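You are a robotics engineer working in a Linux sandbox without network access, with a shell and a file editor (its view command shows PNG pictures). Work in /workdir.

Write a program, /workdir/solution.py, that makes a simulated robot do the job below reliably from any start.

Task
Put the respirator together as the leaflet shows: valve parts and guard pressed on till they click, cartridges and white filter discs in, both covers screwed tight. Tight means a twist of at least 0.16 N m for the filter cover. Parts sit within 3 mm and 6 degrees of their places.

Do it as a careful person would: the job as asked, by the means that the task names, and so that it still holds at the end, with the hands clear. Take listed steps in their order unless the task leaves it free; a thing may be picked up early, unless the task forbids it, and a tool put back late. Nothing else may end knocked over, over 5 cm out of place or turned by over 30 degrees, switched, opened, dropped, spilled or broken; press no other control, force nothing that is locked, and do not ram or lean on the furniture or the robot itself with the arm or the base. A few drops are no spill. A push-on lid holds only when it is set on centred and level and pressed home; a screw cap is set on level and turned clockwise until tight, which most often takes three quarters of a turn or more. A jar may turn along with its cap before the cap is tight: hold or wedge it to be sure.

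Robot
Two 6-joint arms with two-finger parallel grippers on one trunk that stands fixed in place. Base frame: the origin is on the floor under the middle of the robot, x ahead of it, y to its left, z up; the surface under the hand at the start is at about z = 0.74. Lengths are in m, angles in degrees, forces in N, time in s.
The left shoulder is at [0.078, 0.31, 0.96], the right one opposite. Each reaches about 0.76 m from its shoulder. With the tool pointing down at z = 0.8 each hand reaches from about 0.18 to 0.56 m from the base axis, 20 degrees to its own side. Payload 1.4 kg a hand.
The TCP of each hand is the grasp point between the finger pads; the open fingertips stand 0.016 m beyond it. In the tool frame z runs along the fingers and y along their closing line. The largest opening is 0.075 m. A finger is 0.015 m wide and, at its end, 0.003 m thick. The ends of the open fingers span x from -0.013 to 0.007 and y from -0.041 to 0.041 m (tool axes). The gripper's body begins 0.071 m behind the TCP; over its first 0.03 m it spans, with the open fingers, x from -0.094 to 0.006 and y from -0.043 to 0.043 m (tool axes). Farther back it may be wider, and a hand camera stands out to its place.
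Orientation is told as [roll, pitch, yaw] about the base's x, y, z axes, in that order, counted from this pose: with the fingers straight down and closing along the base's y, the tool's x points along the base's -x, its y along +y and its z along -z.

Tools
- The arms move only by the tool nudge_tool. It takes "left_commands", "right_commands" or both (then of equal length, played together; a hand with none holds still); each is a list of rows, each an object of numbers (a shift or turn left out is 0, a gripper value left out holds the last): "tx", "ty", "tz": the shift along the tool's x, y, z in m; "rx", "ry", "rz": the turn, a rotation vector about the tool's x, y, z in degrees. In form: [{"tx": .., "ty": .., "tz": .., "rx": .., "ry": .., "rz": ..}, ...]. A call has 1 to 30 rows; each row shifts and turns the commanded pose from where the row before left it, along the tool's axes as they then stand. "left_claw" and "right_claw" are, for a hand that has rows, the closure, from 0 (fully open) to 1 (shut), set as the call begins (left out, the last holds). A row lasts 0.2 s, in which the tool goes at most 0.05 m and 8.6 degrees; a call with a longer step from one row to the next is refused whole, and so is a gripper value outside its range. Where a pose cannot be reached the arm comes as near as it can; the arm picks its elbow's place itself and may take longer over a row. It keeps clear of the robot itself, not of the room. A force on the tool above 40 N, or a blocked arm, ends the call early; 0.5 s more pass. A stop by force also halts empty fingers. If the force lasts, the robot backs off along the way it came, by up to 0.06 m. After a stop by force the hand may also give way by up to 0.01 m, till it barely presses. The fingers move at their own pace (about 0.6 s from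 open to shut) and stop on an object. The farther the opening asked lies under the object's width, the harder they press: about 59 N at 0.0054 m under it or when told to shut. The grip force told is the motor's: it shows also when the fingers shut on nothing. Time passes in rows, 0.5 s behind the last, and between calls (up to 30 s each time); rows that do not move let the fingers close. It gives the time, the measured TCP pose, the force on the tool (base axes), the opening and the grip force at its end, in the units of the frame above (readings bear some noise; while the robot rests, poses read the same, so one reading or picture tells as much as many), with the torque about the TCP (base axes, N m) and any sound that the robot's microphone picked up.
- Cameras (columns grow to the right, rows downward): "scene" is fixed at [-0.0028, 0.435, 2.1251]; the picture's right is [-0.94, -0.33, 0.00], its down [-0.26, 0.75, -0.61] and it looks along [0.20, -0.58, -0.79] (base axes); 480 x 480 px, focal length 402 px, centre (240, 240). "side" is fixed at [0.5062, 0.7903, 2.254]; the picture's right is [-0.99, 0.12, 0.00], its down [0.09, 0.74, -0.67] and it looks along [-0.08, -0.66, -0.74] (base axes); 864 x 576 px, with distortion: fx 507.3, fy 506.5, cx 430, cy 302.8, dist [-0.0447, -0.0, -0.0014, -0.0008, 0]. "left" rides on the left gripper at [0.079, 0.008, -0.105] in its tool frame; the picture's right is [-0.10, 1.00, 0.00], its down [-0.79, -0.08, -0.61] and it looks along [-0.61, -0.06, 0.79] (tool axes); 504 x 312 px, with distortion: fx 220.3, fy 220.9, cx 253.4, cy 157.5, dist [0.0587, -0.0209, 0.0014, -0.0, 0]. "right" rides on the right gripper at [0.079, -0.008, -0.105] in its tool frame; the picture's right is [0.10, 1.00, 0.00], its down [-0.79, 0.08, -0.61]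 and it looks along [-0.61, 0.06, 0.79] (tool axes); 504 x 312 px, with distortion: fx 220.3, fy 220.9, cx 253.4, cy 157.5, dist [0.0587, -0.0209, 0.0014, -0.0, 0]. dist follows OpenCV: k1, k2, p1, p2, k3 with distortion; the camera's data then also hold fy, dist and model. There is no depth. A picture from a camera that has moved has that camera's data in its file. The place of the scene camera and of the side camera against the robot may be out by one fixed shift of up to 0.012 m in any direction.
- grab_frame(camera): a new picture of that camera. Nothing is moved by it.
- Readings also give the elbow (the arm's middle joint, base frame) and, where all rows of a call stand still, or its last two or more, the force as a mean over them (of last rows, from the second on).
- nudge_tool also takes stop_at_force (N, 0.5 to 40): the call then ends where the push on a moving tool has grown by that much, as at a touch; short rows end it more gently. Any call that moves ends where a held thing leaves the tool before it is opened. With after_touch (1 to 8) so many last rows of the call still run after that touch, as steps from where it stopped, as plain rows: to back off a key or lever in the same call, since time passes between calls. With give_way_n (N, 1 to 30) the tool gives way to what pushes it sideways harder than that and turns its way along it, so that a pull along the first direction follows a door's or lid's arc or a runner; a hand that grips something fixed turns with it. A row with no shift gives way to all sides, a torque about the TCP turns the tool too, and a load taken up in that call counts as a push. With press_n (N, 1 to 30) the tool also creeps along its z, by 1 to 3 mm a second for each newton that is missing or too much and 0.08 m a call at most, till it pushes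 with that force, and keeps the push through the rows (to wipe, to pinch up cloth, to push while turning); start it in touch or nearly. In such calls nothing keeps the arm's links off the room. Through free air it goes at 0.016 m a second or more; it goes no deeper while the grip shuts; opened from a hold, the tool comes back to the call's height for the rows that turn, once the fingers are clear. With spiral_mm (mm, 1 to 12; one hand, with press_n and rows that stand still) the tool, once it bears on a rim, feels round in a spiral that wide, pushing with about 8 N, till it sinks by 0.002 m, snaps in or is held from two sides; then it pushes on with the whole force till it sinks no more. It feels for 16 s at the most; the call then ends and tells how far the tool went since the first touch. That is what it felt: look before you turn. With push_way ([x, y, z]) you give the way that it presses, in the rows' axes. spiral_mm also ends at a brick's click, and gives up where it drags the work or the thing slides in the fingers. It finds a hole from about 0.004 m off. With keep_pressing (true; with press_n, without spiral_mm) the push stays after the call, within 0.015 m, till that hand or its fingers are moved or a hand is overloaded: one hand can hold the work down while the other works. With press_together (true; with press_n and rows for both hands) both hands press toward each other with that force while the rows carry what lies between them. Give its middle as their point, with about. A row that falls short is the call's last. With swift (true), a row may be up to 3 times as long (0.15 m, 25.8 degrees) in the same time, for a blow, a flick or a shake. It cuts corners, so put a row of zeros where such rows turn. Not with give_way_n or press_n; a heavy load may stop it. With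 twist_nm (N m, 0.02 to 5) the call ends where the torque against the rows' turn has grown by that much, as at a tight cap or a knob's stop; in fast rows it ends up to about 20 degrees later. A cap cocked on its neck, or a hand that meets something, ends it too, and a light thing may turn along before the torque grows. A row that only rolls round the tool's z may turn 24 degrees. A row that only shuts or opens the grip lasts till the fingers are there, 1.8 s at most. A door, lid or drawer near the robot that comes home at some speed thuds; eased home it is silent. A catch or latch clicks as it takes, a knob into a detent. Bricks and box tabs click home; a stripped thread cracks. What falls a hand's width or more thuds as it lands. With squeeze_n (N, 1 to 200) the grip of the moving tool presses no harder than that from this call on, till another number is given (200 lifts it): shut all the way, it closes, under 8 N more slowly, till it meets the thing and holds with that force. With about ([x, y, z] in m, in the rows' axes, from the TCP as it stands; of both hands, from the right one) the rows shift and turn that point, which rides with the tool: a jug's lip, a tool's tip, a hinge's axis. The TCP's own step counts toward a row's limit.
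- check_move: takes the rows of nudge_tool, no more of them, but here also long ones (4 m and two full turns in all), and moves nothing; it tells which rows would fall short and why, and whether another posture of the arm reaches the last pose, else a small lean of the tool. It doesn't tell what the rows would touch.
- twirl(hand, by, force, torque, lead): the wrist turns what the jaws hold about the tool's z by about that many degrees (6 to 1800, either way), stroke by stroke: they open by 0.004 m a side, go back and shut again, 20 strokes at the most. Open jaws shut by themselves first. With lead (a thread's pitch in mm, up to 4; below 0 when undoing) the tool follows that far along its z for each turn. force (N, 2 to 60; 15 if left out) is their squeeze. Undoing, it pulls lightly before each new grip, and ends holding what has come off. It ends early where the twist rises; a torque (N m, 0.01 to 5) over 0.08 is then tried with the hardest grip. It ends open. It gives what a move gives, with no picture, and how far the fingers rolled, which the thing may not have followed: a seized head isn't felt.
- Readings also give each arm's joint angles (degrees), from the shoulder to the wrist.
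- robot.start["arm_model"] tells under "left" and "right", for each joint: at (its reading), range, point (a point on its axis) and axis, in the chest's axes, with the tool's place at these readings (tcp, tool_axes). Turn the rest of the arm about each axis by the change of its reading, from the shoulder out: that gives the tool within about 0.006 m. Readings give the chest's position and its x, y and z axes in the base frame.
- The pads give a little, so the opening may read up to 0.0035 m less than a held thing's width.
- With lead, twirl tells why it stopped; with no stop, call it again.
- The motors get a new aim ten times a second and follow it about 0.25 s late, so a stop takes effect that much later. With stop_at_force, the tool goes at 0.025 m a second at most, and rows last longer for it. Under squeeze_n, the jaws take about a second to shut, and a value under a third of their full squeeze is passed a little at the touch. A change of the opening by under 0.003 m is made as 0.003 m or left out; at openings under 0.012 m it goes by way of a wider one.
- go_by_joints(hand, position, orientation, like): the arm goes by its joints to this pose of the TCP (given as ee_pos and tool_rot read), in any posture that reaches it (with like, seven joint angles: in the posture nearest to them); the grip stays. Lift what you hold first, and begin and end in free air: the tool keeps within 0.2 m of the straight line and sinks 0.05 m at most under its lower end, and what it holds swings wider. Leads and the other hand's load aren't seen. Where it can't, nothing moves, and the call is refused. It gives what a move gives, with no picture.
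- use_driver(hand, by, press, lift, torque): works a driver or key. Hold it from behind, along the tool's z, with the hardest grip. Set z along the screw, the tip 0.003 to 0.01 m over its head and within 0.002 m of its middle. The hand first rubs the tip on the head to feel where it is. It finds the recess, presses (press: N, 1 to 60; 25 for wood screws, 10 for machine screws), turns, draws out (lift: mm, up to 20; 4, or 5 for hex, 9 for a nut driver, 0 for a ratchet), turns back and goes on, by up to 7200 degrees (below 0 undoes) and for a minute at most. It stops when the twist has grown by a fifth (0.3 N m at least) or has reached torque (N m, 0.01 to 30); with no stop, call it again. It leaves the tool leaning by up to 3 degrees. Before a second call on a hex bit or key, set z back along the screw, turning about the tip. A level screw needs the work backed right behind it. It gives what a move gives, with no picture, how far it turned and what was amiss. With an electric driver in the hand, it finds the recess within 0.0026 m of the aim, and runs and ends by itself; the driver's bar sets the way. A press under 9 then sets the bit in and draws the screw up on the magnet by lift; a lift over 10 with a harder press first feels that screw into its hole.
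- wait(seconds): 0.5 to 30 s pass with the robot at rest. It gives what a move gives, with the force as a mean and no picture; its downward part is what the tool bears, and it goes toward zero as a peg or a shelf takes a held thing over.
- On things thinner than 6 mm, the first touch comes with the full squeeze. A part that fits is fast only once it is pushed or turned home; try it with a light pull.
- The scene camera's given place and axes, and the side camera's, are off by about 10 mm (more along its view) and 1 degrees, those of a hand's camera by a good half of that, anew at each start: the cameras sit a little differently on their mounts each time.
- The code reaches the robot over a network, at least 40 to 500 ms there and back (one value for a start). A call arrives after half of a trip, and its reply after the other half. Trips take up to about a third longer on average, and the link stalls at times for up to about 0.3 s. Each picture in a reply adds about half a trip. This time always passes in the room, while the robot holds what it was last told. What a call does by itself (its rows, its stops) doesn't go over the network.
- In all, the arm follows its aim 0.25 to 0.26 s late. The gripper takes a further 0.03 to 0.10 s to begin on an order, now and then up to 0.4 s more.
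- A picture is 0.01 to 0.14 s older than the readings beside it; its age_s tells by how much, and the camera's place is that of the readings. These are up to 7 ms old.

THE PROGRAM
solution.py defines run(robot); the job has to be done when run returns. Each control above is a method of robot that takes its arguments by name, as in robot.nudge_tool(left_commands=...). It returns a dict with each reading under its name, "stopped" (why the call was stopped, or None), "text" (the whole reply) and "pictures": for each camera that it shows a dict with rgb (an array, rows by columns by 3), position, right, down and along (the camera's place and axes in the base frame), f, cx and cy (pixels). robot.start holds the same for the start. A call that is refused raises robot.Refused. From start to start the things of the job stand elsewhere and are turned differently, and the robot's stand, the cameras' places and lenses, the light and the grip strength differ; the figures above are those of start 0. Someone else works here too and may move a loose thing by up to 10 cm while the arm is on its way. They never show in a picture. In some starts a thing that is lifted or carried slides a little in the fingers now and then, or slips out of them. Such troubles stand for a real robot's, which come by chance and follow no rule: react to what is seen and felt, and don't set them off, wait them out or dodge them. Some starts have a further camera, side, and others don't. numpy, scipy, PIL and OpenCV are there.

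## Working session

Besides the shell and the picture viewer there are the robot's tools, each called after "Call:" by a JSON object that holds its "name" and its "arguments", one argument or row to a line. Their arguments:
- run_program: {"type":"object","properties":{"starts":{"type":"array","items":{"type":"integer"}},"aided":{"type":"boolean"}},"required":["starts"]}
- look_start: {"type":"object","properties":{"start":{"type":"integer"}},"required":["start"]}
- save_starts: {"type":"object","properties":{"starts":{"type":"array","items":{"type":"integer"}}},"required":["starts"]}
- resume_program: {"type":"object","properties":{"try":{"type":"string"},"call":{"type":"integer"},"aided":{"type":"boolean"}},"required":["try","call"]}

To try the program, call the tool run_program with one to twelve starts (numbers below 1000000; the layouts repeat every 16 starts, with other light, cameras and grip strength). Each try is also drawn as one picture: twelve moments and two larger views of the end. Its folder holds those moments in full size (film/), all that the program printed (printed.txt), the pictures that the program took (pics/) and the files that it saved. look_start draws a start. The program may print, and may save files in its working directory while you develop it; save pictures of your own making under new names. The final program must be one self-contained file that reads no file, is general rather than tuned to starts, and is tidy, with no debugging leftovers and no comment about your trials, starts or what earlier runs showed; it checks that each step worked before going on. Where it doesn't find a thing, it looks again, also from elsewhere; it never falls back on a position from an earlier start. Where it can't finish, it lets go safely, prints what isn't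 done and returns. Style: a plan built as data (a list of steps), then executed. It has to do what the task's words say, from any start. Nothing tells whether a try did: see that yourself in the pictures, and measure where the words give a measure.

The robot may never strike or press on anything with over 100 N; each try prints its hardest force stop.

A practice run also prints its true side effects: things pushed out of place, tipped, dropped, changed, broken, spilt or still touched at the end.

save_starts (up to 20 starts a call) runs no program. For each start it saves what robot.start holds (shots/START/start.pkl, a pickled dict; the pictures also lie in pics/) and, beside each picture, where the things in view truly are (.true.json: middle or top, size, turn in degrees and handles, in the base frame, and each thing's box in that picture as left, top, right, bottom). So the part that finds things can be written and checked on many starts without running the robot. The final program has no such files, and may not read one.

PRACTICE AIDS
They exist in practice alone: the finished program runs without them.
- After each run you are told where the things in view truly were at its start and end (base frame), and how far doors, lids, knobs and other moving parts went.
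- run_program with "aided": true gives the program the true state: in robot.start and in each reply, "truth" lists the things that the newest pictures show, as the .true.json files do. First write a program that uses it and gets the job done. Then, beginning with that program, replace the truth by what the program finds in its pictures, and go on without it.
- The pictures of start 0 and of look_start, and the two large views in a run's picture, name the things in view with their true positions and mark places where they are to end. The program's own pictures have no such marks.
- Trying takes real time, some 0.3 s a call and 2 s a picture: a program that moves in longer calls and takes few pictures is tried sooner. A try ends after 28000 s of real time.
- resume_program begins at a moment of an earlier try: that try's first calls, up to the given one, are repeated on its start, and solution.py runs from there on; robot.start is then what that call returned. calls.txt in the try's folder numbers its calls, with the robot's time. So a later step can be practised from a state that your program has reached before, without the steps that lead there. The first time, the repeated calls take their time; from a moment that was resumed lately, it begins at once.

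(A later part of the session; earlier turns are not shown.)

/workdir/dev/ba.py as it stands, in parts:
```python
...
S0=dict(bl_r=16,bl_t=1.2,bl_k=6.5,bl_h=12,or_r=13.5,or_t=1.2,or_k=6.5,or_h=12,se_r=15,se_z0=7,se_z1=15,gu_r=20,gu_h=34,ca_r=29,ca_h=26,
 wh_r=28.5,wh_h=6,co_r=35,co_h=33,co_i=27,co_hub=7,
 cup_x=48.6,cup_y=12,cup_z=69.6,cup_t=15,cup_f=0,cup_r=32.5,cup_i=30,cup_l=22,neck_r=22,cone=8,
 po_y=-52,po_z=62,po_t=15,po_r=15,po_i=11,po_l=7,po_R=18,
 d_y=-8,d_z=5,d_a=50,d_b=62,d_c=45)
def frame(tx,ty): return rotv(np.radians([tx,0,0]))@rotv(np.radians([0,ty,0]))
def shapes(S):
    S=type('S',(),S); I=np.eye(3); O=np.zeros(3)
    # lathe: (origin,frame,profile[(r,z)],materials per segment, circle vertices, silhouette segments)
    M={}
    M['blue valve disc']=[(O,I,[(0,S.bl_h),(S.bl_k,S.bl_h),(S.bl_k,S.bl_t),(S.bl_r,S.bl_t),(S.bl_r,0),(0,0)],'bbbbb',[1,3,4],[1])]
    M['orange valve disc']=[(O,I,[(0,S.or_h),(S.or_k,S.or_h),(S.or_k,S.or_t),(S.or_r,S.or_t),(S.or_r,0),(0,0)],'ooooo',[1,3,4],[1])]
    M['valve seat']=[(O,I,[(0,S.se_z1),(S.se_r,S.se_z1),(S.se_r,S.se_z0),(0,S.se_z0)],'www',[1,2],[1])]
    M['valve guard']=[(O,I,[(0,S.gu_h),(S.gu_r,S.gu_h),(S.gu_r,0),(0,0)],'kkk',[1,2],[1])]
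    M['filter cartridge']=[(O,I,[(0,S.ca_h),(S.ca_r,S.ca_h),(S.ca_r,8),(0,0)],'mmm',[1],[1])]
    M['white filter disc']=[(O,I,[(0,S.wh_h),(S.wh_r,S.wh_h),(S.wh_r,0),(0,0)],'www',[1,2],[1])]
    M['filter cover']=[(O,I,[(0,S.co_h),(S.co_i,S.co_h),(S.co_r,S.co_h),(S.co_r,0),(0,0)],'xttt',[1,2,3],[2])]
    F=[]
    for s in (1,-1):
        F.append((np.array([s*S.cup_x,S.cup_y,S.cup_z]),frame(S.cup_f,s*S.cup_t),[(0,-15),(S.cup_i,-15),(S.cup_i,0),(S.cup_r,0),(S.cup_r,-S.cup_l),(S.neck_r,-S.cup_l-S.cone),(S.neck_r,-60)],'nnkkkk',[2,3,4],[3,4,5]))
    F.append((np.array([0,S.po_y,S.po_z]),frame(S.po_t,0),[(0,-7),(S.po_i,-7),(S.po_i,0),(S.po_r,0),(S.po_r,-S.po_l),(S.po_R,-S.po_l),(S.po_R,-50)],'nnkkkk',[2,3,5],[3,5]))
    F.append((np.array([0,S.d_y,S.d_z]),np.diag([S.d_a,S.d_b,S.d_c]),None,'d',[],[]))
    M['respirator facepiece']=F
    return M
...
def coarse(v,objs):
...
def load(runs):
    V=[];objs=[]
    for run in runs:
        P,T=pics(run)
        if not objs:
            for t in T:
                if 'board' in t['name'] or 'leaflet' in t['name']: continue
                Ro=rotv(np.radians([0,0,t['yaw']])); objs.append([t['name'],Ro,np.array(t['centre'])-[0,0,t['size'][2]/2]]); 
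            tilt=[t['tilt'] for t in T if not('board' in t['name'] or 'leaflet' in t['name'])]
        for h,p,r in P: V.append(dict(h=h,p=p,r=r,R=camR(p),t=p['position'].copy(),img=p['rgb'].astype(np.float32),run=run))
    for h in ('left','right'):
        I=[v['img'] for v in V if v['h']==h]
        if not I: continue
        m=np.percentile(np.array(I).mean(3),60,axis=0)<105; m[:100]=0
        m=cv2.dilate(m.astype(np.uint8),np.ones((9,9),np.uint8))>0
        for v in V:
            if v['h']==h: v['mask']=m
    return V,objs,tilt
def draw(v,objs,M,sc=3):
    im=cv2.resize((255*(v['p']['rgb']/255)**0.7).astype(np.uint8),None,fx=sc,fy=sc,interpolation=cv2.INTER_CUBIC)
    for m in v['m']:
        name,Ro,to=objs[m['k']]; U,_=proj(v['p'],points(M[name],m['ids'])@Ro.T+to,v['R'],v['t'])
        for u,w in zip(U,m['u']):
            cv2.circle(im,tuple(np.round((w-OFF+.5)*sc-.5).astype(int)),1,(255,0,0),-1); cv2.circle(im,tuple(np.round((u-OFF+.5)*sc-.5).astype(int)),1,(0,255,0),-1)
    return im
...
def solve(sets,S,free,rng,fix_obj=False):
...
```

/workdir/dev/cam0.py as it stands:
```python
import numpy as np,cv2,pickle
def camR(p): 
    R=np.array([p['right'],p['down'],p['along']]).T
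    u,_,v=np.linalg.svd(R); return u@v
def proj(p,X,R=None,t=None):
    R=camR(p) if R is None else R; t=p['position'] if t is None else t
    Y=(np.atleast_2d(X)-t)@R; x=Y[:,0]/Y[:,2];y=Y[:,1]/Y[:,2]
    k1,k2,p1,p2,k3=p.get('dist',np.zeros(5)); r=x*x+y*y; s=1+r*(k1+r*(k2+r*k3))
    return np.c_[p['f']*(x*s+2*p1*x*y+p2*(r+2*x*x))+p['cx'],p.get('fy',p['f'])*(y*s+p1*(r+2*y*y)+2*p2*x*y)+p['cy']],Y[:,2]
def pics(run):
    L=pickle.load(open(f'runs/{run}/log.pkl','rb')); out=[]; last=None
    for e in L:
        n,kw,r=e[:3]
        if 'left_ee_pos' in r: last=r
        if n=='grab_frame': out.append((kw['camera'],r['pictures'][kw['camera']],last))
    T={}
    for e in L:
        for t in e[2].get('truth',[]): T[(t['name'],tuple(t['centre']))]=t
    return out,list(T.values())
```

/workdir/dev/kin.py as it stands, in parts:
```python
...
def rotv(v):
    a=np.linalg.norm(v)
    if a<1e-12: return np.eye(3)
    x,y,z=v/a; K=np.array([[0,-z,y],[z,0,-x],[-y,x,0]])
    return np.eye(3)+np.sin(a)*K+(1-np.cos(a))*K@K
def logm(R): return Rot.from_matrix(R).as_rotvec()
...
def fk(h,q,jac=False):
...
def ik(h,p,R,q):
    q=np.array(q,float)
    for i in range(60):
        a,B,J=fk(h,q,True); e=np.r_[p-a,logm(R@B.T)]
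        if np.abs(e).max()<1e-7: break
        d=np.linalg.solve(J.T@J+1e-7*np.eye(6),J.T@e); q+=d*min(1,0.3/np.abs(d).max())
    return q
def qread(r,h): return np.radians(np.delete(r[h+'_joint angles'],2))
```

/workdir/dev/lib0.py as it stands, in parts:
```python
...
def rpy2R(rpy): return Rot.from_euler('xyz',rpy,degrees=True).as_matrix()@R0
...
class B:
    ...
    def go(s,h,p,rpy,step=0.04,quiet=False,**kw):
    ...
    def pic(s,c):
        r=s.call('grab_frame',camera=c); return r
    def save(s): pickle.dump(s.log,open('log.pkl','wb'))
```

View /workdir/dev/a.png

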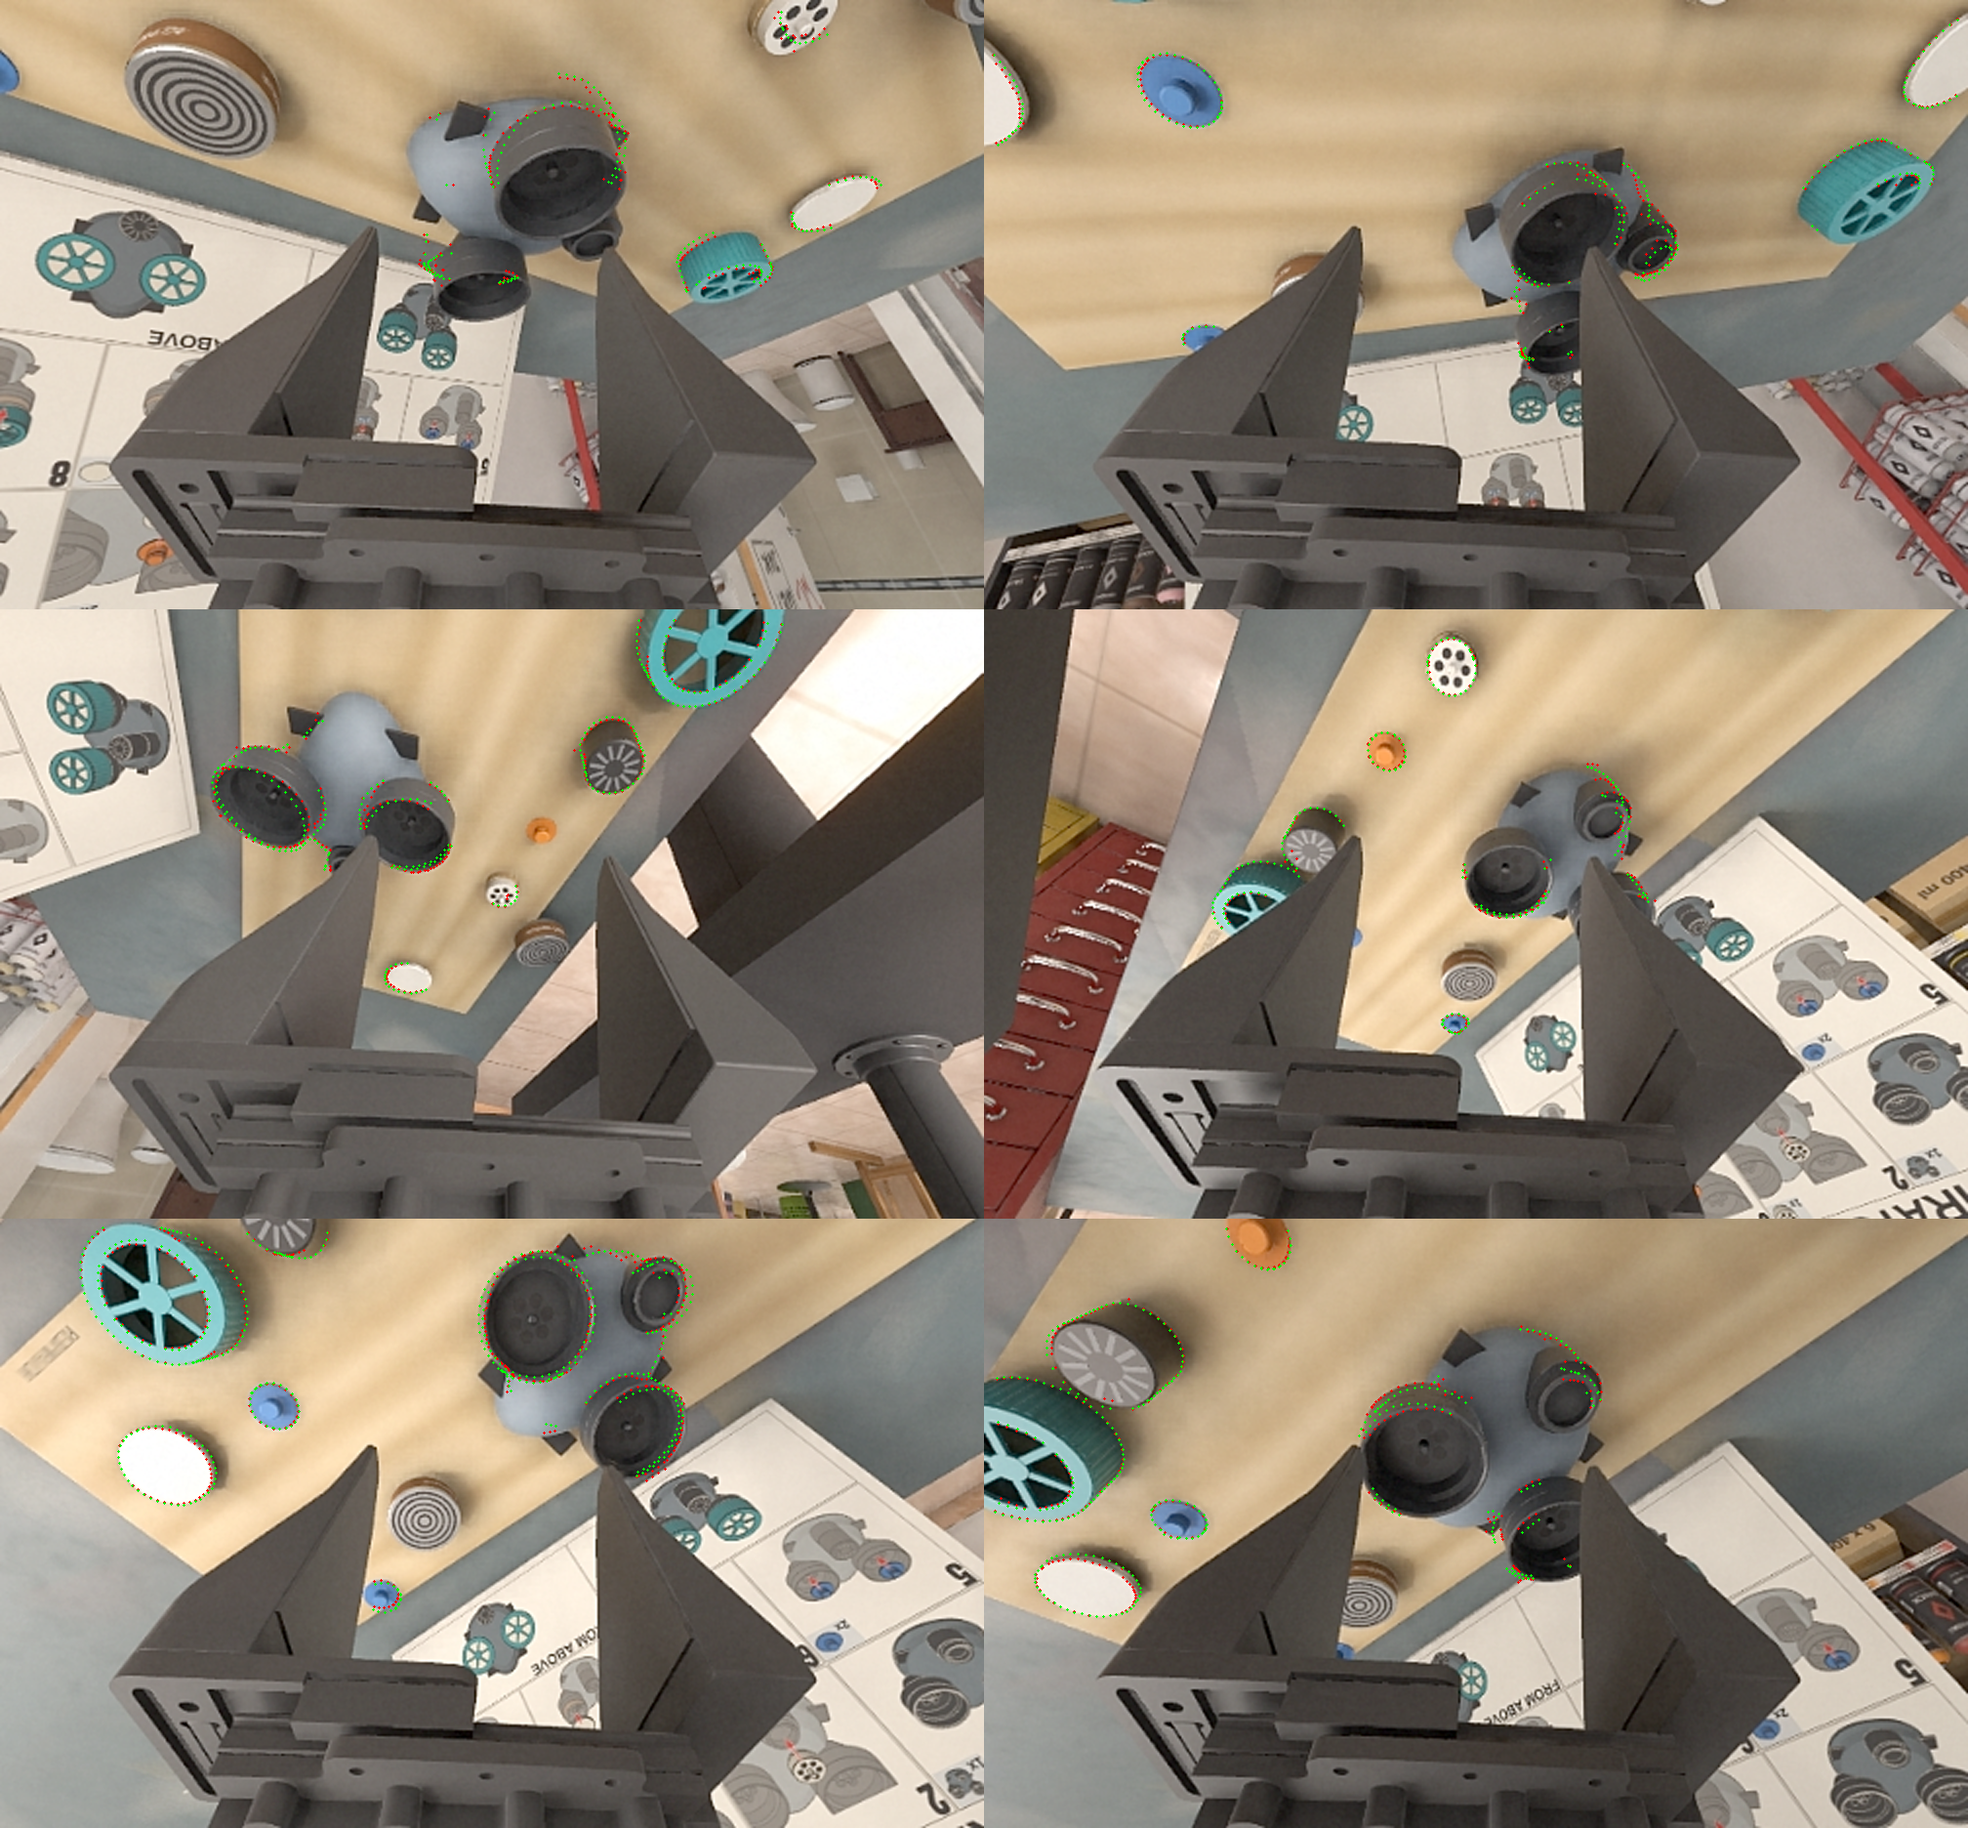

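```bash
cd /workdir; python3 - <<'E'
import re
s=open('dev/ba.py').read()
s=s.replace("m=np.percentile(np.array(I).mean(3),60,axis=0)<105; m[:100]=0","A=np.array(I); m=(np.percentile(A[...,0],85,axis=0)<135)&(np.percentile(np.abs(A[...,0]-A[...,2]),85,axis=0)<20); m[:100]=0; m=cv2.morphologyEx(m.astype(np.uint8),cv2.MORPH_OPEN,np.ones((3,3),np.uint8)); m[255:]=1; n_,lb=cv2.connectedComponents(m); m=lb==lb[300,250]")
s=s.replace("d_y=-8,d_z=5,d_a=50,d_b=62,d_c=45)","d_y=-12,d_z=5,d_a=50,d_b=58,d_c=42,n_y=35,n_z=8,n_a=26,n_b=36,n_c=30)")
s=s.replace("    M['respirator facepiece']=F","    F.append((np.array([0,S.n_y,S.n_z]),np.diag([S.n_a,S.n_b,S.n_c]),None,'d',[],[]))\n    M['respirator facepiece']=F")
s=s.replace("cup_x=48.6,cup_y=12,cup_z=69.6,cup_t=15","cup_x=48.6,cup_y=6,cup_z=69.6,cup_t=15")
open('dev/ba.py','w').write(s)
E
cat > dev/ba1.py <<'E'
import sys; sys.path.insert(0,'dev')
import ba
from ba import *
import copy
S=dict(S0); sets=[]
for runs in (['007_start14'],['007_start4'],['007_start1','004_start1']):
    V,objs,tilt=load(runs)
    for v in V: coarse(v,objs)
    sets.append((V,objs,tilt,copy.deepcopy(objs)))
for rng in (10,8,6): solve(sets,S,[],rng,True)
F=[k for k in S if k.startswith(('cup','po_','d_','n_','neck','cone'))]
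for rng in (8,6,6,5,4,4,3): solve(sets,S,F,rng)
F=[k for k in S if k not in('ca_r','ca_h','co_hub')]
for rng in (3,3,2,2,2): solve(sets,S,F,rng)
print({k:round(float(v),2) for k,v in S.items()})
pickle.dump((sets,S),open('dev/ba1.pkl','wb'))
for V,objs,_,_ in sets: print(np.round([np.median(np.abs(v['res'])) for v in V],2))
V,objs=sets[0][:2]
ims=[draw(v,objs,shapes(S),2) for v in V[:6]]
cv2.imwrite('dev/a.png',np.vstack([np.hstack(ims[i:i+2]) for i in (0,2,4)])[...,::-1])
E
time python3 dev/ba1.py
```

```text
rng 10 n 68354 med 3.256
rng 8 n 68556 med 1.983
rng 6 n 67366 med 1.395
rng 8 n 69676 med 1.482
rng 6 n 71566 med 0.834
rng 6 n 76741 med 0.674
rng 5 n 77794 med 0.534
rng 4 n 76677 med 0.446
rng 4 n 76641 med 0.4
rng 3 n 75381 med 0.359
rng 3 n 75382 med 0.344
rng 3 n 78863 med 0.285
rng 2 n 77675 med 0.257
rng 2 n 77587 med 0.246
rng 2 n 77529 med 0.241
{'bl_r': 15.8, 'bl_t': -0.0, 'bl_k': 6.19, 'bl_h': 10.4, 'or_r': 13.38, 'or_t': -0.01, 'or_k': 7.39, 'or_h': 9.04, 'se_r': 15.12, 'se_z0': 4.99, 'se_z1': 13.6, 'gu_r': 19.66, 'gu_h': 32.68, 'ca_r': 29.0, 'ca_h': 26.0, 'wh_r': 28.17, 'wh_h': 2.77, 'co_r': 34.67, 'co_h': 32.0, 'co_i': 25.27, 'co_hub': 7.0, 'cup_x': 48.45, 'cup_y': 10.95, 'cup_z': 76.36, 'cup_t': 0.34, 'cup_f': -1.3, 'cup_r': 30.88, 'cup_i': 30.74, 'cup_l': 27.34, 'neck_r': 11.84, 'cone': 21.17, 'po_y': -51.69, 'po_z': 55.48, 'po_t': 1.41, 'po_r': 16.11, 'po_i': 12.44, 'po_l': 6.61, 'po_R': 19.62, 'd_y': -15.78, 'd_z': 11.73, 'd_a': 56.56, 'd_b': 51.65, 'd_c': 35.15, 'n_y': 24.42, 'n_z': -3.96, 'n_a': 36.9, 'n_b': 46.87, 'n_c': 58.46}
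[0.35 0.26 0.27 0.18 0.38 0.26 0.37 0.18 0.41 0.2  0.23 0.32 0.23 0.26
 0.26 0.43 0.37 0.31 0.27 0.25 0.31 0.4  0.23 0.25 0.46 0.22 0.21 0.25
 0.29 0.17 0.21 0.21 0.25 0.18 0.21 0.28 0.22 0.22 0.2  0.25 0.21 0.25
 0.25 0.18]
[0.21 0.19 0.23 0.34 0.2  0.21 0.23 0.2  0.22 0.31 0.23 0.22 0.51 0.28
 0.2  0.21 0.28 0.2  0.22 0.23 0.19 0.18 0.25 0.23 0.19 0.28 0.21 0.19
 0.3  0.18 0.23 0.33 0.19 0.2  0.18 0.24 0.24 0.27 0.24 0.21 0.25 0.36
 0.28 0.3 ]
[0.26 0.23 0.22 0.27 0.21 0.22 0.23 0.21 0.23 0.29 0.23 0.2  0.23 0.22
 0.26 0.21 0.28 0.27 0.22 0.22 0.32 0.22 0.25 0.73 0.19 0.2  0.23 0.2
 0.23 0.28 0.2  0.19 0.2  0.23 0.21 0.23 0.23 0.28 0.18 0.17 0.24 0.27
 0.22 0.25 0.41 0.28 0.25 0.25 0.34 0.28 0.22 0.26 0.24 0.31 0.29 0.28
 0.28 0.33 0.21 0.21 0.22 0.27 0.26 0.27]
real	1m16.733s
user	1m15.446s
sys	0m1.468s
```

View /workdir/dev/a.png

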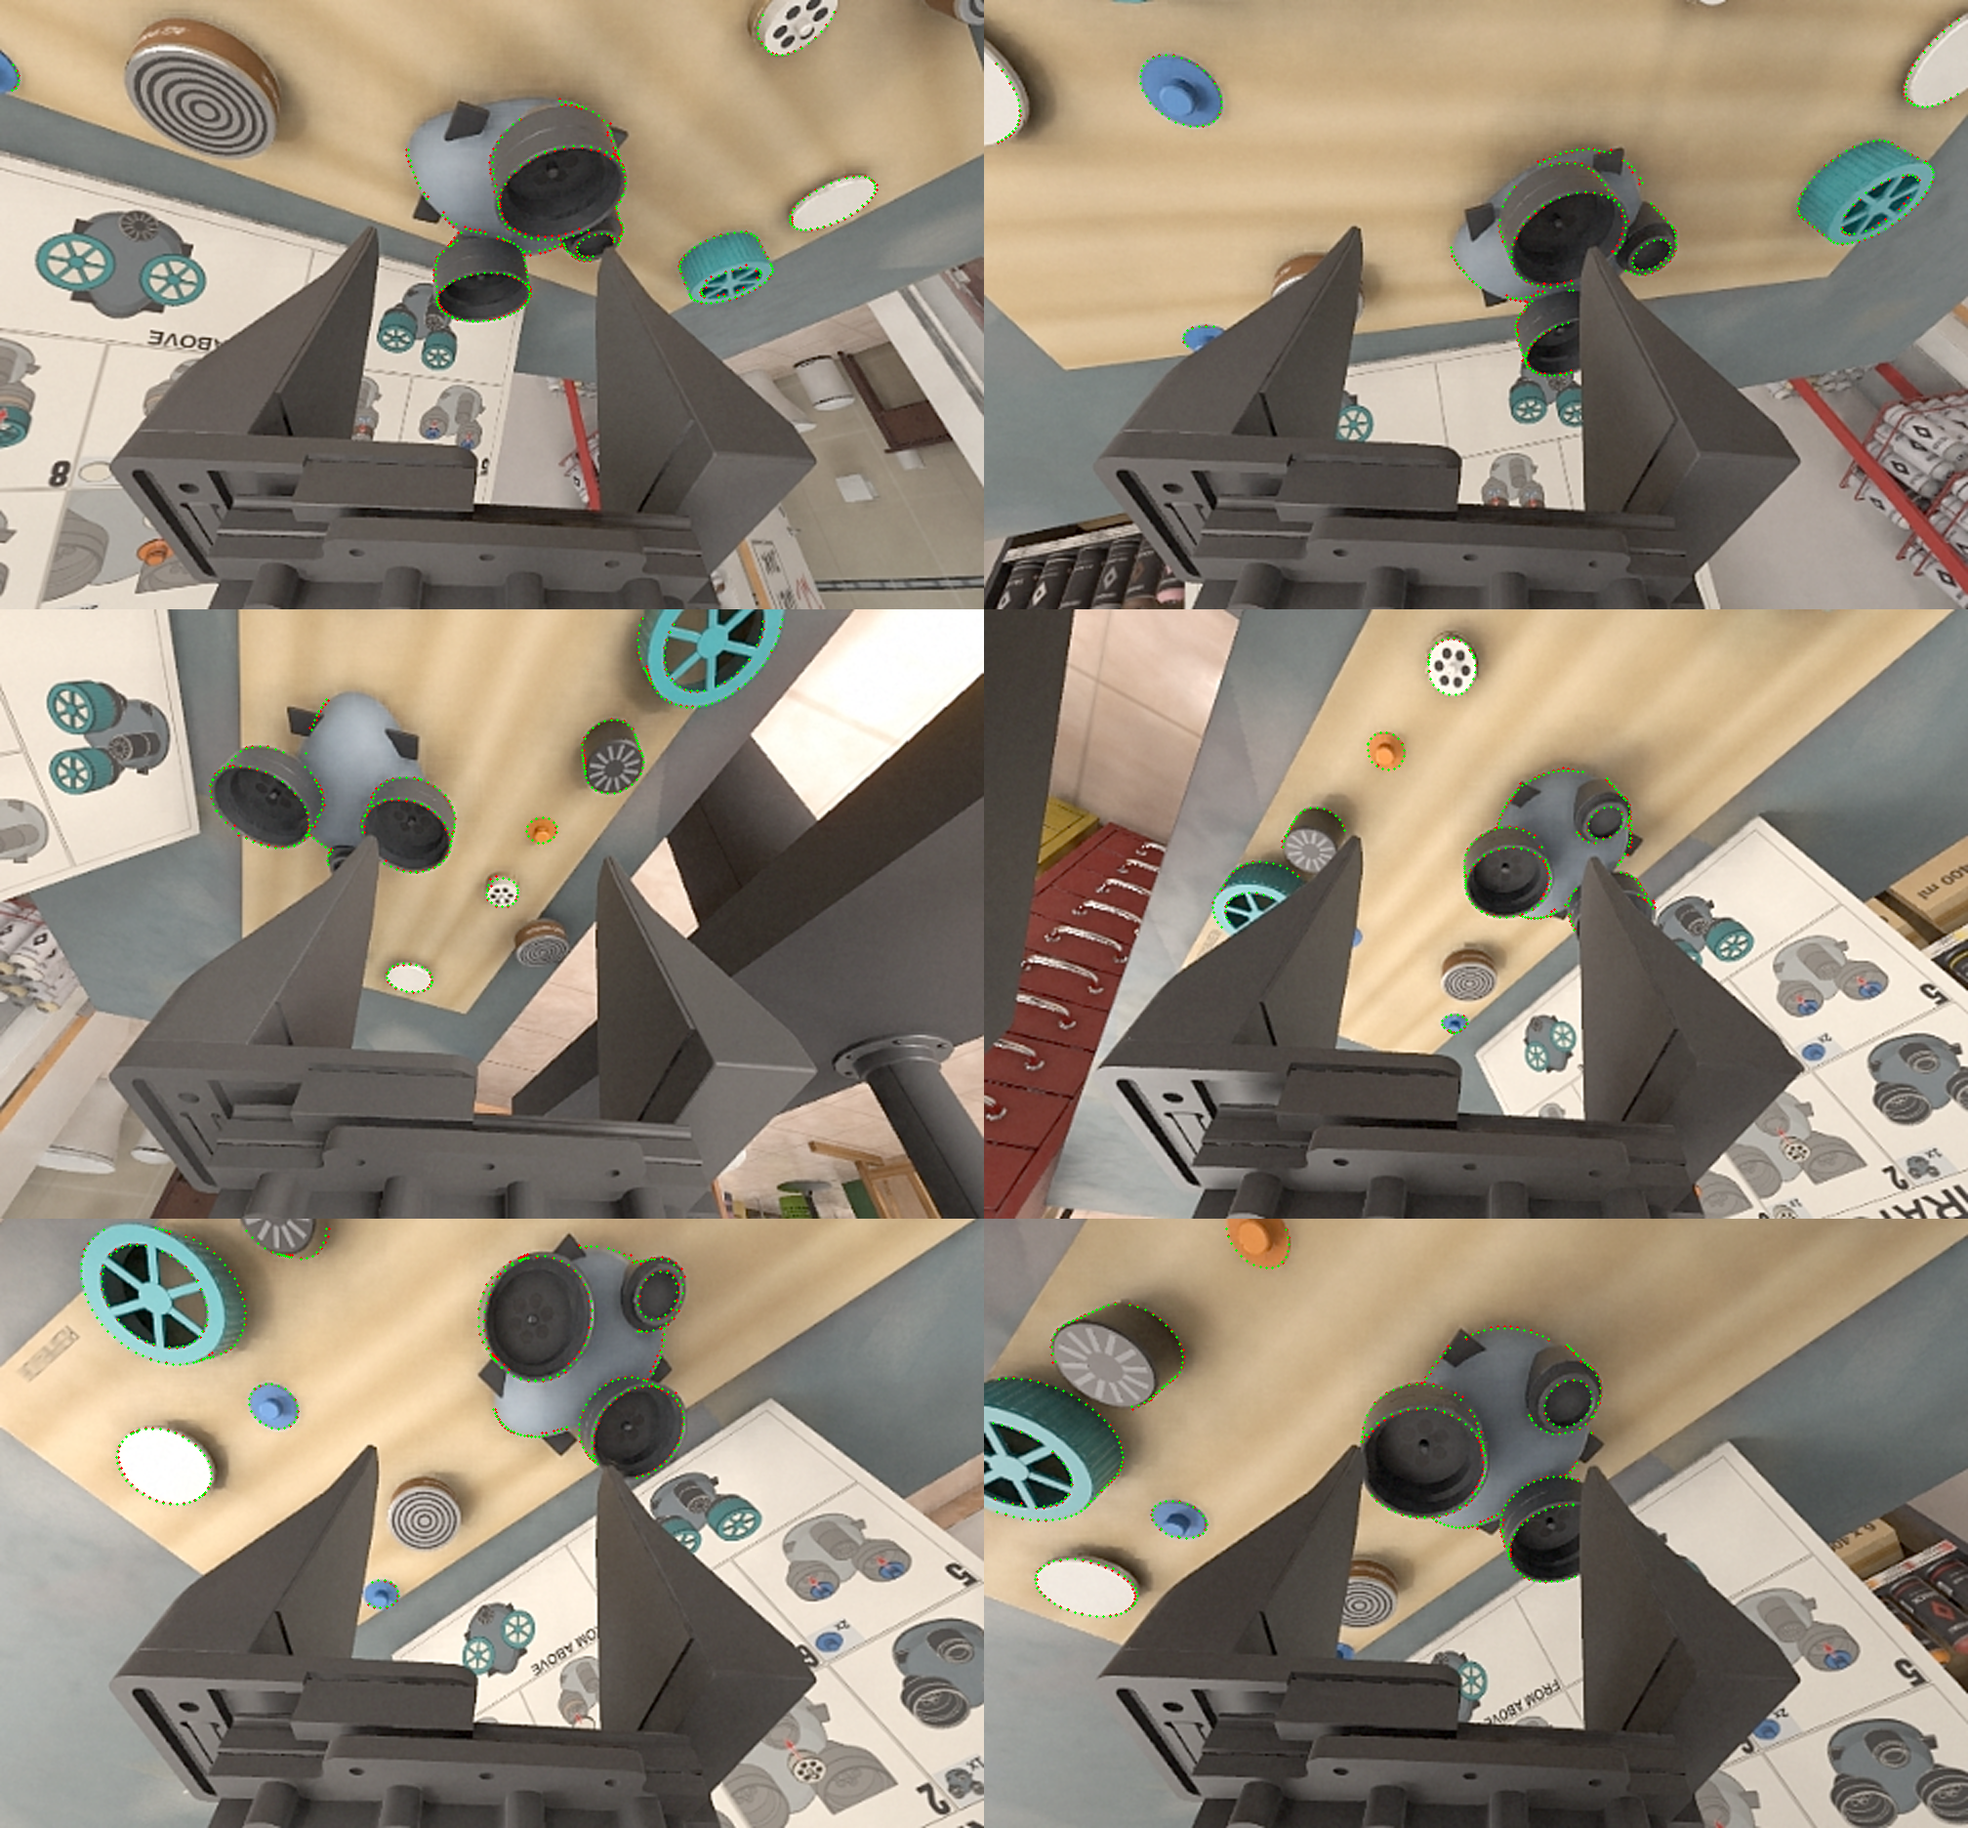

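```bash
cd /workdir; cat > dev/ba2.py <<'E'
import sys; sys.path.insert(0,'dev')
import ba
from ba import *
sets,S=pickle.load(open('dev/ba1.pkl','rb'))
S.update(cup_t=0,cup_f=0,po_t=0,cup_x=48,cup_z=78,cup_r=32,cup_i=29.7,bl_t=0.8,or_t=0.8,bl_h=12,or_h=12,or_k=6.5,po_z=57,po_y=-51.5)
for OFF in (0,0.5,-0.5):
    ba.OFF=OFF
    F=[k for k in S if k not in('ca_r','ca_h','co_hub','cup_t','cup_f','po_t','bl_t','or_t','bl_h','or_h','or_k','bl_k','cup_i')]
    import copy; s2=copy.deepcopy(sets); S2=dict(S)
    for rng in (4,3,3,2,2,2,2): solve(s2,S2,F,rng)
    print(OFF,{k:round(float(v),2) for k,v in S2.items()})
    for V,objs,tl,o0 in s2: print([(o[0][:9],np.round(1000*(o[2]-b[2]),1).tolist()) for o,b,t in zip(objs,o0,tl) if t==0 and 'cart' not in o[0]])
    if OFF==0: pickle.dump((s2,S2),open('dev/ba2.pkl','wb'))
E
time python3 dev/ba2.py
```

```text
rng 4 n 72772 med 0.396
rng 3 n 72396 med 0.283
rng 3 n 72412 med 0.274
rng 2 n 69935 med 0.256
rng 2 n 69859 med 0.251
rng 2 n 69785 med 0.247
rng 2 n 69701 med 0.245
0 {'bl_r': 15.68, 'bl_t': 0.8, 'bl_k': 6.19, 'bl_h': 12.0, 'or_r': 13.3, 'or_t': 0.8, 'or_k': 6.5, 'or_h': 12.0, 'se_r': 15.07, 'se_z0': 5.36, 'se_z1': 13.95, 'gu_r': 19.59, 'gu_h': 32.63, 'ca_r': 29.0, 'ca_h': 26.0, 'wh_r': 28.12, 'wh_h': 2.77, 'co_r': 34.57, 'co_h': 31.91, 'co_i': 25.19, 'co_hub': 7.0, 'cup_x': 47.97, 'cup_y': 10.1, 'cup_z': 76.41, 'cup_t': 0.0, 'cup_f': 0.0, 'cup_r': 31.08, 'cup_i': 29.7, 'cup_l': 26.21, 'neck_r': 13.17, 'cone': 19.2, 'po_y': -51.64, 'po_z': 55.53, 'po_t': 0.0, 'po_r': 16.23, 'po_i': 12.41, 'po_l': 6.24, 'po_R': 19.48, 'd_y': -15.49, 'd_z': 12.26, 'd_a': 56.4, 'd_b': 52.23, 'd_c': 35.28, 'n_y': 15.79, 'n_z': 0.38, 'n_a': 38.43, 'n_b': 54.61, 'n_c': 56.79}
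[('respirato', [-0.3, -0.0, 0.2]), ('white fil', [-0.1, -1.4, 0.6]), ('white fil', [0.1, -0.7, 1.8]), ('valve sea', [0.6, 0.2, -0.0]), ('orange va', [-0.1, -0.1, -0.3]), ('valve gua', [0.5, 1.0, -0.3]), ('blue valv', [0.4, 0.5, -0.1]), ('filter co', [-0.6, -0.7, -1.4]), ('blue valv', [-0.5, 0.3, -0.3]), ('filter co', [0.2, 0.7, -0.2])]
[('respirato', [0.2, 0.3, 0.4]), ('white fil', [0.0, -1.0, 0.8]), ('white fil', [0.1, -0.6, 2.3]), ('valve sea', [0.0, 0.3, 0.0]), ('orange va', [-0.1, 0.4, -0.5]), ('valve gua', [-0.3, 0.8, -0.4]), ('blue valv', [-0.1, 0.0, -0.7]), ('filter co', [-0.1, -0.8, -1.0]), ('blue valv', [0.1, 0.0, -0.2]), ('filter co', [-0.3, 0.7, -0.1])]
[('respirato', [-0.2, 0.8, -0.5]), ('white fil', [-0.3, -1.7, 0.0]), ('white fil', [-0.3, -0.3, 2.2]), ('orange va', [0.7, 0.3, -0.3]), ('valve gua', [-0.1, 0.5, -0.5])]
rng 4 n 72855 med 0.615
rng 3 n 72454 med 0.294
rng 3 n 72526 med 0.274
rng 2 n 70166 med 0.255
rng 2 n 70068 med 0.249
rng 2 n 70014 med 0.245
rng 2 n 69936 med 0.242
0.5 {'bl_r': 15.69, 'bl_t': 0.8, 'bl_k': 6.19, 'bl_h': 12.0, 'or_r': 13.32, 'or_t': 0.8, 'or_k': 6.5, 'or_h': 12.0, 'se_r': 15.09, 'se_z0': 5.31, 'se_z1': 13.87, 'gu_r': 19.61, 'gu_h': 32.64, 'ca_r': 29.0, 'ca_h': 26.0, 'wh_r': 28.11, 'wh_h': 2.77, 'co_r': 34.6, 'co_h': 31.87, 'co_i': 25.23, 'co_hub': 7.0, 'cup_x': 47.98, 'cup_y': 10.07, 'cup_z': 76.43, 'cup_t': 0.0, 'cup_f': 0.0, 'cup_r': 31.09, 'cup_i': 29.7, 'cup_l': 26.15, 'neck_r': 12.77, 'cone': 20.32, 'po_y': -51.68, 'po_z': 55.57, 'po_t': 0.0, 'po_r': 16.24, 'po_i': 12.42, 'po_l': 6.22, 'po_R': 19.48, 'd_y': -15.41, 'd_z': 11.94, 'd_a': 56.44, 'd_b': 52.32, 'd_c': 34.34, 'n_y': 16.45, 'n_z': 0.29, 'n_a': 38.37, 'n_b': 54.03, 'n_c': 56.64}
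[('respirato', [-0.3, 0.1, 0.2]), ('white fil', [-0.0, -1.4, 0.6]), ('white fil', [0.1, -0.7, 1.9]), ('valve sea', [0.6, 0.3, -0.0]), ('orange va', [-0.2, -0.0, -0.4]), ('valve gua', [0.4, 1.0, -0.3]), ('blue valv', [0.4, 0.4, -0.2]), ('filter co', [-0.5, -0.7, -1.3]), ('blue valv', [-0.3, 0.2, -0.3]), ('filter co', [0.1, 0.7, -0.2])]
[('respirato', [0.2, 0.4, 0.4]), ('white fil', [0.1, -1.0, 0.8]), ('white fil', [0.1, -0.7, 2.3]), ('valve sea', [0.0, 0.4, 0.0]), ('orange va', [-0.1, 0.5, -0.6]), ('valve gua', [-0.4, 0.8, -0.4]), ('blue valv', [-0.0, 0.1, -0.7]), ('filter co', [-0.1, -0.8, -0.9]), ('blue valv', [-0.0, -0.1, -0.2]), ('filter co', [-0.1, 0.7, -0.1])]
[('respirato', [-0.2, 0.9, -0.6]), ('white fil', [-0.2, -1.8, 0.1]), ('white fil', [-0.3, -0.4, 2.2]), ('orange va', [0.6, 0.4, -0.3]), ('valve gua', [-0.2, 0.6, -0.5])]
rng 4 n 72486 med 0.711
rng 3 n 72205 med 0.312
rng 3 n 72325 med 0.286
rng 2 n 69857 med 0.266
rng 2 n 69735 med 0.259
rng 2 n 69649 med 0.255
rng 2 n 69501 med 0.253
-0.5 {'bl_r': 15.67, 'bl_t': 0.8, 'bl_k': 6.19, 'bl_h': 12.0, 'or_r': 13.29, 'or_t': 0.8, 'or_k': 6.5, 'or_h': 12.0, 'se_r': 15.06, 'se_z0': 5.42, 'se_z1': 14.02, 'gu_r': 19.56, 'gu_h': 32.61, 'ca_r': 29.0, 'ca_h': 26.0, 'wh_r': 28.12, 'wh_h': 2.75, 'co_r': 34.53, 'co_h': 31.95, 'co_i': 25.16, 'co_hub': 7.0, 'cup_x': 47.95, 'cup_y': 10.08, 'cup_z': 76.41, 'cup_t': 0.0, 'cup_f': 0.0, 'cup_r': 31.04, 'cup_i': 29.7, 'cup_l': 26.27, 'neck_r': 13.51, 'cone': 18.67, 'po_y': -51.63, 'po_z': 55.52, 'po_t': 0.0, 'po_r': 16.21, 'po_i': 12.41, 'po_l': 6.24, 'po_R': 19.47, 'd_y': -15.67, 'd_z': 12.42, 'd_a': 56.33, 'd_b': 52.02, 'd_c': 35.74, 'n_y': 15.71, 'n_z': 0.33, 'n_a': 38.4, 'n_b': 54.58, 'n_c': 56.87}
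[('respirato', [-0.4, -0.1, 0.2]), ('white fil', [-0.1, -1.4, 0.6]), ('white fil', [0.1, -0.5, 1.8]), ('valve sea', [0.6, 0.1, 0.0]), ('orange va', [-0.0, -0.2, -0.3]), ('valve gua', [0.6, 1.0, -0.3]), ('blue valv', [0.4, 0.7, -0.0]), ('filter co', [-0.6, -0.8, -1.4]), ('blue valv', [-0.7, 0.3, -0.3]), ('filter co', [0.3, 0.8, -0.3])]
[('respirato', [0.2, 0.3, 0.4]), ('white fil', [0.0, -1.1, 0.8]), ('white fil', [0.0, -0.4, 2.2]), ('valve sea', [0.1, 0.3, -0.0]), ('orange va', [0.0, 0.4, -0.5]), ('valve gua', [-0.3, 0.8, -0.4]), ('blue valv', [-0.1, -0.1, -0.7]), ('filter co', [-0.1, -0.9, -1.0]), ('blue valv', [0.2, 0.3, -0.2]), ('filter co', [-0.4, 0.7, -0.1])]
[('respirato', [-0.2, 0.8, -0.6]), ('white fil', [-0.3, -1.7, -0.0]), ('white fil', [-0.3, -0.2, 2.2]), ('orange va', [0.8, 0.3, -0.3]), ('valve gua', [-0.1, 0.5, -0.5])]
real	1m40.555s
user	1m39.454s
sys	0m1.280s
```

```bash
cd /workdir; cat > dev/kfit.py <<'E'
import sys; sys.path.insert(0,'dev')
from ba import *
from scipy.optimize import least_squares
np.set_printoptions(precision=2,suppress=True,linewidth=200)
sets,S=pickle.load(open('dev/ba2.pkl','rb'))
for V,objs,_,_ in sets:
  for h in ('right','left'):
    W=[v for v in V if v['h']==h and np.median(np.abs(v['res']))<0.33 and v['run'].startswith('007')]
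    Q=[];MR=[];Mt=[]
    for v in W:
        r=v['r']; p=np.array(r[h+'_ee_pos']);R=rpy2R(r[h+'_tool_rot']); Q.append(ik(h,p,R,qread(r,h)))
        MR.append(R.T@camR(v['p'])); Mt.append(R.T@(v['p']['position']-p))
    mR=Rot.from_matrix(MR).mean().as_matrix(); mt=np.mean(Mt,0)
    print(W[0]['run'],h,len(W),'mount',mt*1000,np.std(Mt,0)*1000,np.round(mR.T,4).tolist())
    def res(x,mode):
        out=[]
        for v,q in zip(W,Q):
            qq=q+x[:6]
            p,R=fk(h,qq); Rc=R@rotv(x[9:12])@mR; t=p+R@(mt+x[6:9])
            # error measured at the TCP
            e=logm(v['R']@Rc.T); l=mR.T@(-mt)
            out.append(np.r_[1000*((v['t']+v['R']@l)-(t+Rc@l)),np.degrees(e)*3])
        return np.r_[np.ravel(out),x[:6]*5,x[6:9]*50,x[9:12]*30]
    if h=='right' and V is sets[0][0]:
        for q,e in zip(Q,res(np.zeros(12),0)[:-12].reshape(-1,6)): print(np.degrees(q).round(0),e[:3],e[3:]/3)
    s=least_squares(res,np.zeros(12),args=(0,)); e=s.fun[:-12].reshape(-1,6)
    print('  joints',np.degrees(s.x[:6]),'mount',s.x[6:9]*1000,np.degrees(s.x[9:12]),'rms',e[:,:3].std(0),e[:,3:].std(0)/3)
E
python3 dev/kfit.py
```

```text
007_start14 right 22 mount [  81.49   -8.45 -103.58] [0.39 0.46 0.39] [[0.0978, 0.9952, 0.0001], [-0.7868, 0.0773, -0.6123], [-0.6094, 0.0598, 0.7906]]
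[25. 23. 97. 39. 80. -3.] [0.52 3.33 8.31] [ 0.69  0.66 -2.14]
[24. 22. 99. 47. 83. 29.] [4.5  1.42 7.52] [ 0.36  0.3  -2.53]
[ 26.  21.  81.  75.  82. -81.] [-7.19  3.95  6.33] [ 0.57  0.75 -2.64]
[ 43.  30.  68.  77.  92. 100.] [ 6.43 -6.06  4.01] [-0.45  0.02 -2.48]
[18. 41. 55. 84. 77. 57.] [ 9.67 -4.09  4.58] [-0.78  0.25 -2.78]
[33. 39. 70. 63. 89. 78.] [ 7.11 -6.32  3.53] [-0.37  0.43 -2.69]
[ 28.  44.  64.  70.  76. -11.] [3.73 5.21 5.96] [ 0.01  0.66 -2.51]
[ 44.  34.  72.  74. 105.  90.] [ 6.87 -3.01  5.37] [ 0.05 -0.44 -2.6 ]
[ 38.  32.  72.  71.  99. -71.] [-8.91  6.34  1.85] [ 0.81  0.41 -2.27]
[ 41.  35.  59.  80. 101.  72.] [ 6.76 -1.35  4.88] [ 0.01 -0.02 -2.57]
[ 32.  27.  71.  76.  85. -15.] [-0.47  8.    6.23] [ 0.12  0.04 -2.54]
[24. 41. 72. 64. 70. 53.] [ 9.05 -3.55  3.91] [-0.65  0.85 -2.27]
[ 49.  41.  70.  56. 104.  44.] [4.5  2.   4.63] [ 0.41 -0.33 -2.33]
[ 35.  36.  81.  55. 100. -34.] [-4.11  8.27  2.56] [ 0.95  0.3  -2.15]
[ 35.  13. 109.  37.  92.  32.] [3.7  0.18 7.5 ] [ 0.56  0.3  -2.37]
[ 42.  45.  63.  66.  83. -46.] [-3.24  2.65  5.04] [ 0.24  1.03 -2.62]
[21. 34. 76. 62. 73. 73.] [ 7.31 -5.76  3.33] [-0.59  0.91 -2.25]
[ 36.  28.  93.  49. 104.  79.] [ 4.5  -3.37  6.52] [ 0.26 -0.11 -2.39]
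[ 47.  25.  81.  59. 101.  -3.] [-1.9   6.33  4.19] [ 0.8   0.14 -2.3 ]
[ 36.  -4. 110.  57.  92. -21.] [-2.73  7.56  7.34] [ 0.73  0.31 -2.23]
[33. 42. 57. 79. 89. 47.] [7.79 1.56 4.46] [-0.29 -0.07 -2.59]
[28. 36. 81. 50. 86. 53.] [ 5.64 -2.5   5.4 ] [-0.01  0.6  -2.35]
  joints [-0.16  0.18  0.59 -0.28 -0.19  2.32] mount [-6.73  3.03 -7.34] [ 0.05 -0.59  0.01] rms [0.68 0.87 0.85] [0.13 0.16 0.14]
007_start14 left 21 mount [  78.76    8.09 -104.49] [0.51 0.7  0.27] [[-0.097, 0.9953, -0.0001], [-0.7875, -0.0768, -0.6115], [-0.6087, -0.0593, 0.7912]]
  joints [ 1.1  -1.7   3.72 -4.71 -0.11 -2.59] mount [ 5.43  3.04 -8.31] [0.24 0.39 0.02] rms [1.13 2.25 1.98] [0.25 0.3  0.17]
007_start4 right 21 mount [  79.38   -7.45 -104.99] [0.6  0.36 0.5 ] [[0.0988, 0.9951, 0.0007], [-0.7868, 0.0785, -0.6122], [-0.6093, 0.06, 0.7907]]
  joints [-0.49  2.69 -3.17  3.41 -0.14 -6.68] mount [ 6.24 -0.16  0.84] [-0.5   0.1  -0.19] rms [1.75 2.17 2.27] [0.22 0.29 0.2 ]
007_start4 left 19 mount [  79.38    7.19 -105.04] [0.53 0.37 0.31] [[-0.0963, 0.9954, -0.0007], [-0.7868, -0.0766, -0.6125], [-0.6097, -0.0584, 0.7905]]
  joints [-1.62  0.38 -0.4   2.16 -1.74  0.73] mount [-6.32 -3.83 14.64] [ 0.06 -0.06  0.05] rms [1.07 1.32 0.92] [0.2  0.27 0.11]
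007_start1 right 22 mount [  79.58   -7.79 -105.17] [0.56 0.67 0.27] [[0.0966, 0.9953, -0.0006], [-0.7871, 0.0761, -0.6122], [-0.6093, 0.0596, 0.7907]]
  joints [ 0.8  -0.17  1.   -1.5   0.37 -3.26] mount [1.18 8.18 1.83] [-0.77  0.08 -0.25] rms [1.16 0.69 0.64] [0.14 0.26 0.18]
007_start1 left 21 mount [  78.87    7.57 -104.29] [0.41 0.76 0.4 ] [[-0.0987, 0.9951, -0.0013], [-0.7871, -0.0789, -0.6117], [-0.6088, -0.0593, 0.7911]]
  joints [-0.3   2.01 -2.33  2.7   1.79 -3.68] mount [-2.56 -3.54  8.89] [ 0.28 -0.29  0.17] rms [1.43 1.73 1.22] [0.14 0.17 0.16]
```

```bash
cd /workdir; cat dev/kin.py dev/lib0.py > solution.py; cat >> solution.py <<'E'
def run(robot):
    b=B(robot)
    rng=np.random.default_rng(2)
    h='right'
    b.go('left',[0.22,0.45,1.0],[0,0,0])
    P=np.array([0.43,-0.03,0.89]); R=rpy2R([0,0,10])
    b.go(h,P,R)
    q0=ik(h,P,R,qread(b.last,h))
    for k in range(20):
        p,Rr=fk(h,q0+np.radians(rng.choice([-1,1],6)*[2,2,2,2,3,4]))
        b.go(h,p,Rr,quiet=True); b.go(h,P,R,quiet=True); b.pic(h)
    for k in range(6):
        b.go(h,P+[0,0,0.01*(k+1)],R,quiet=True); b.pic(h)
    # fingers of the left hand seen by the right camera
    b.go(h,[0.36,-0.2,0.92],[0,-35,80])
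    b.go('left',[0.36,0.03,0.90],[0,0,0])
    Rr=rpy2R([0,-35,80]); b.go(h,np.array([0.36,0.0,0.885])-Rr@[0.02,0,0.05],Rr); b.pic(h)
    for yaw,claw in ((0,1),(0,0.8),(-45,0.8),(-90,0.8),(-90,0),(-60,0)):
        b.go('left',[0.36,0.03,0.90],[0,0,yaw],left_claw=claw); b.pic(h); b.pic('left'); print(b.last['left_gripper_width'])
    b.save()
E
```

```text
(no output)
```

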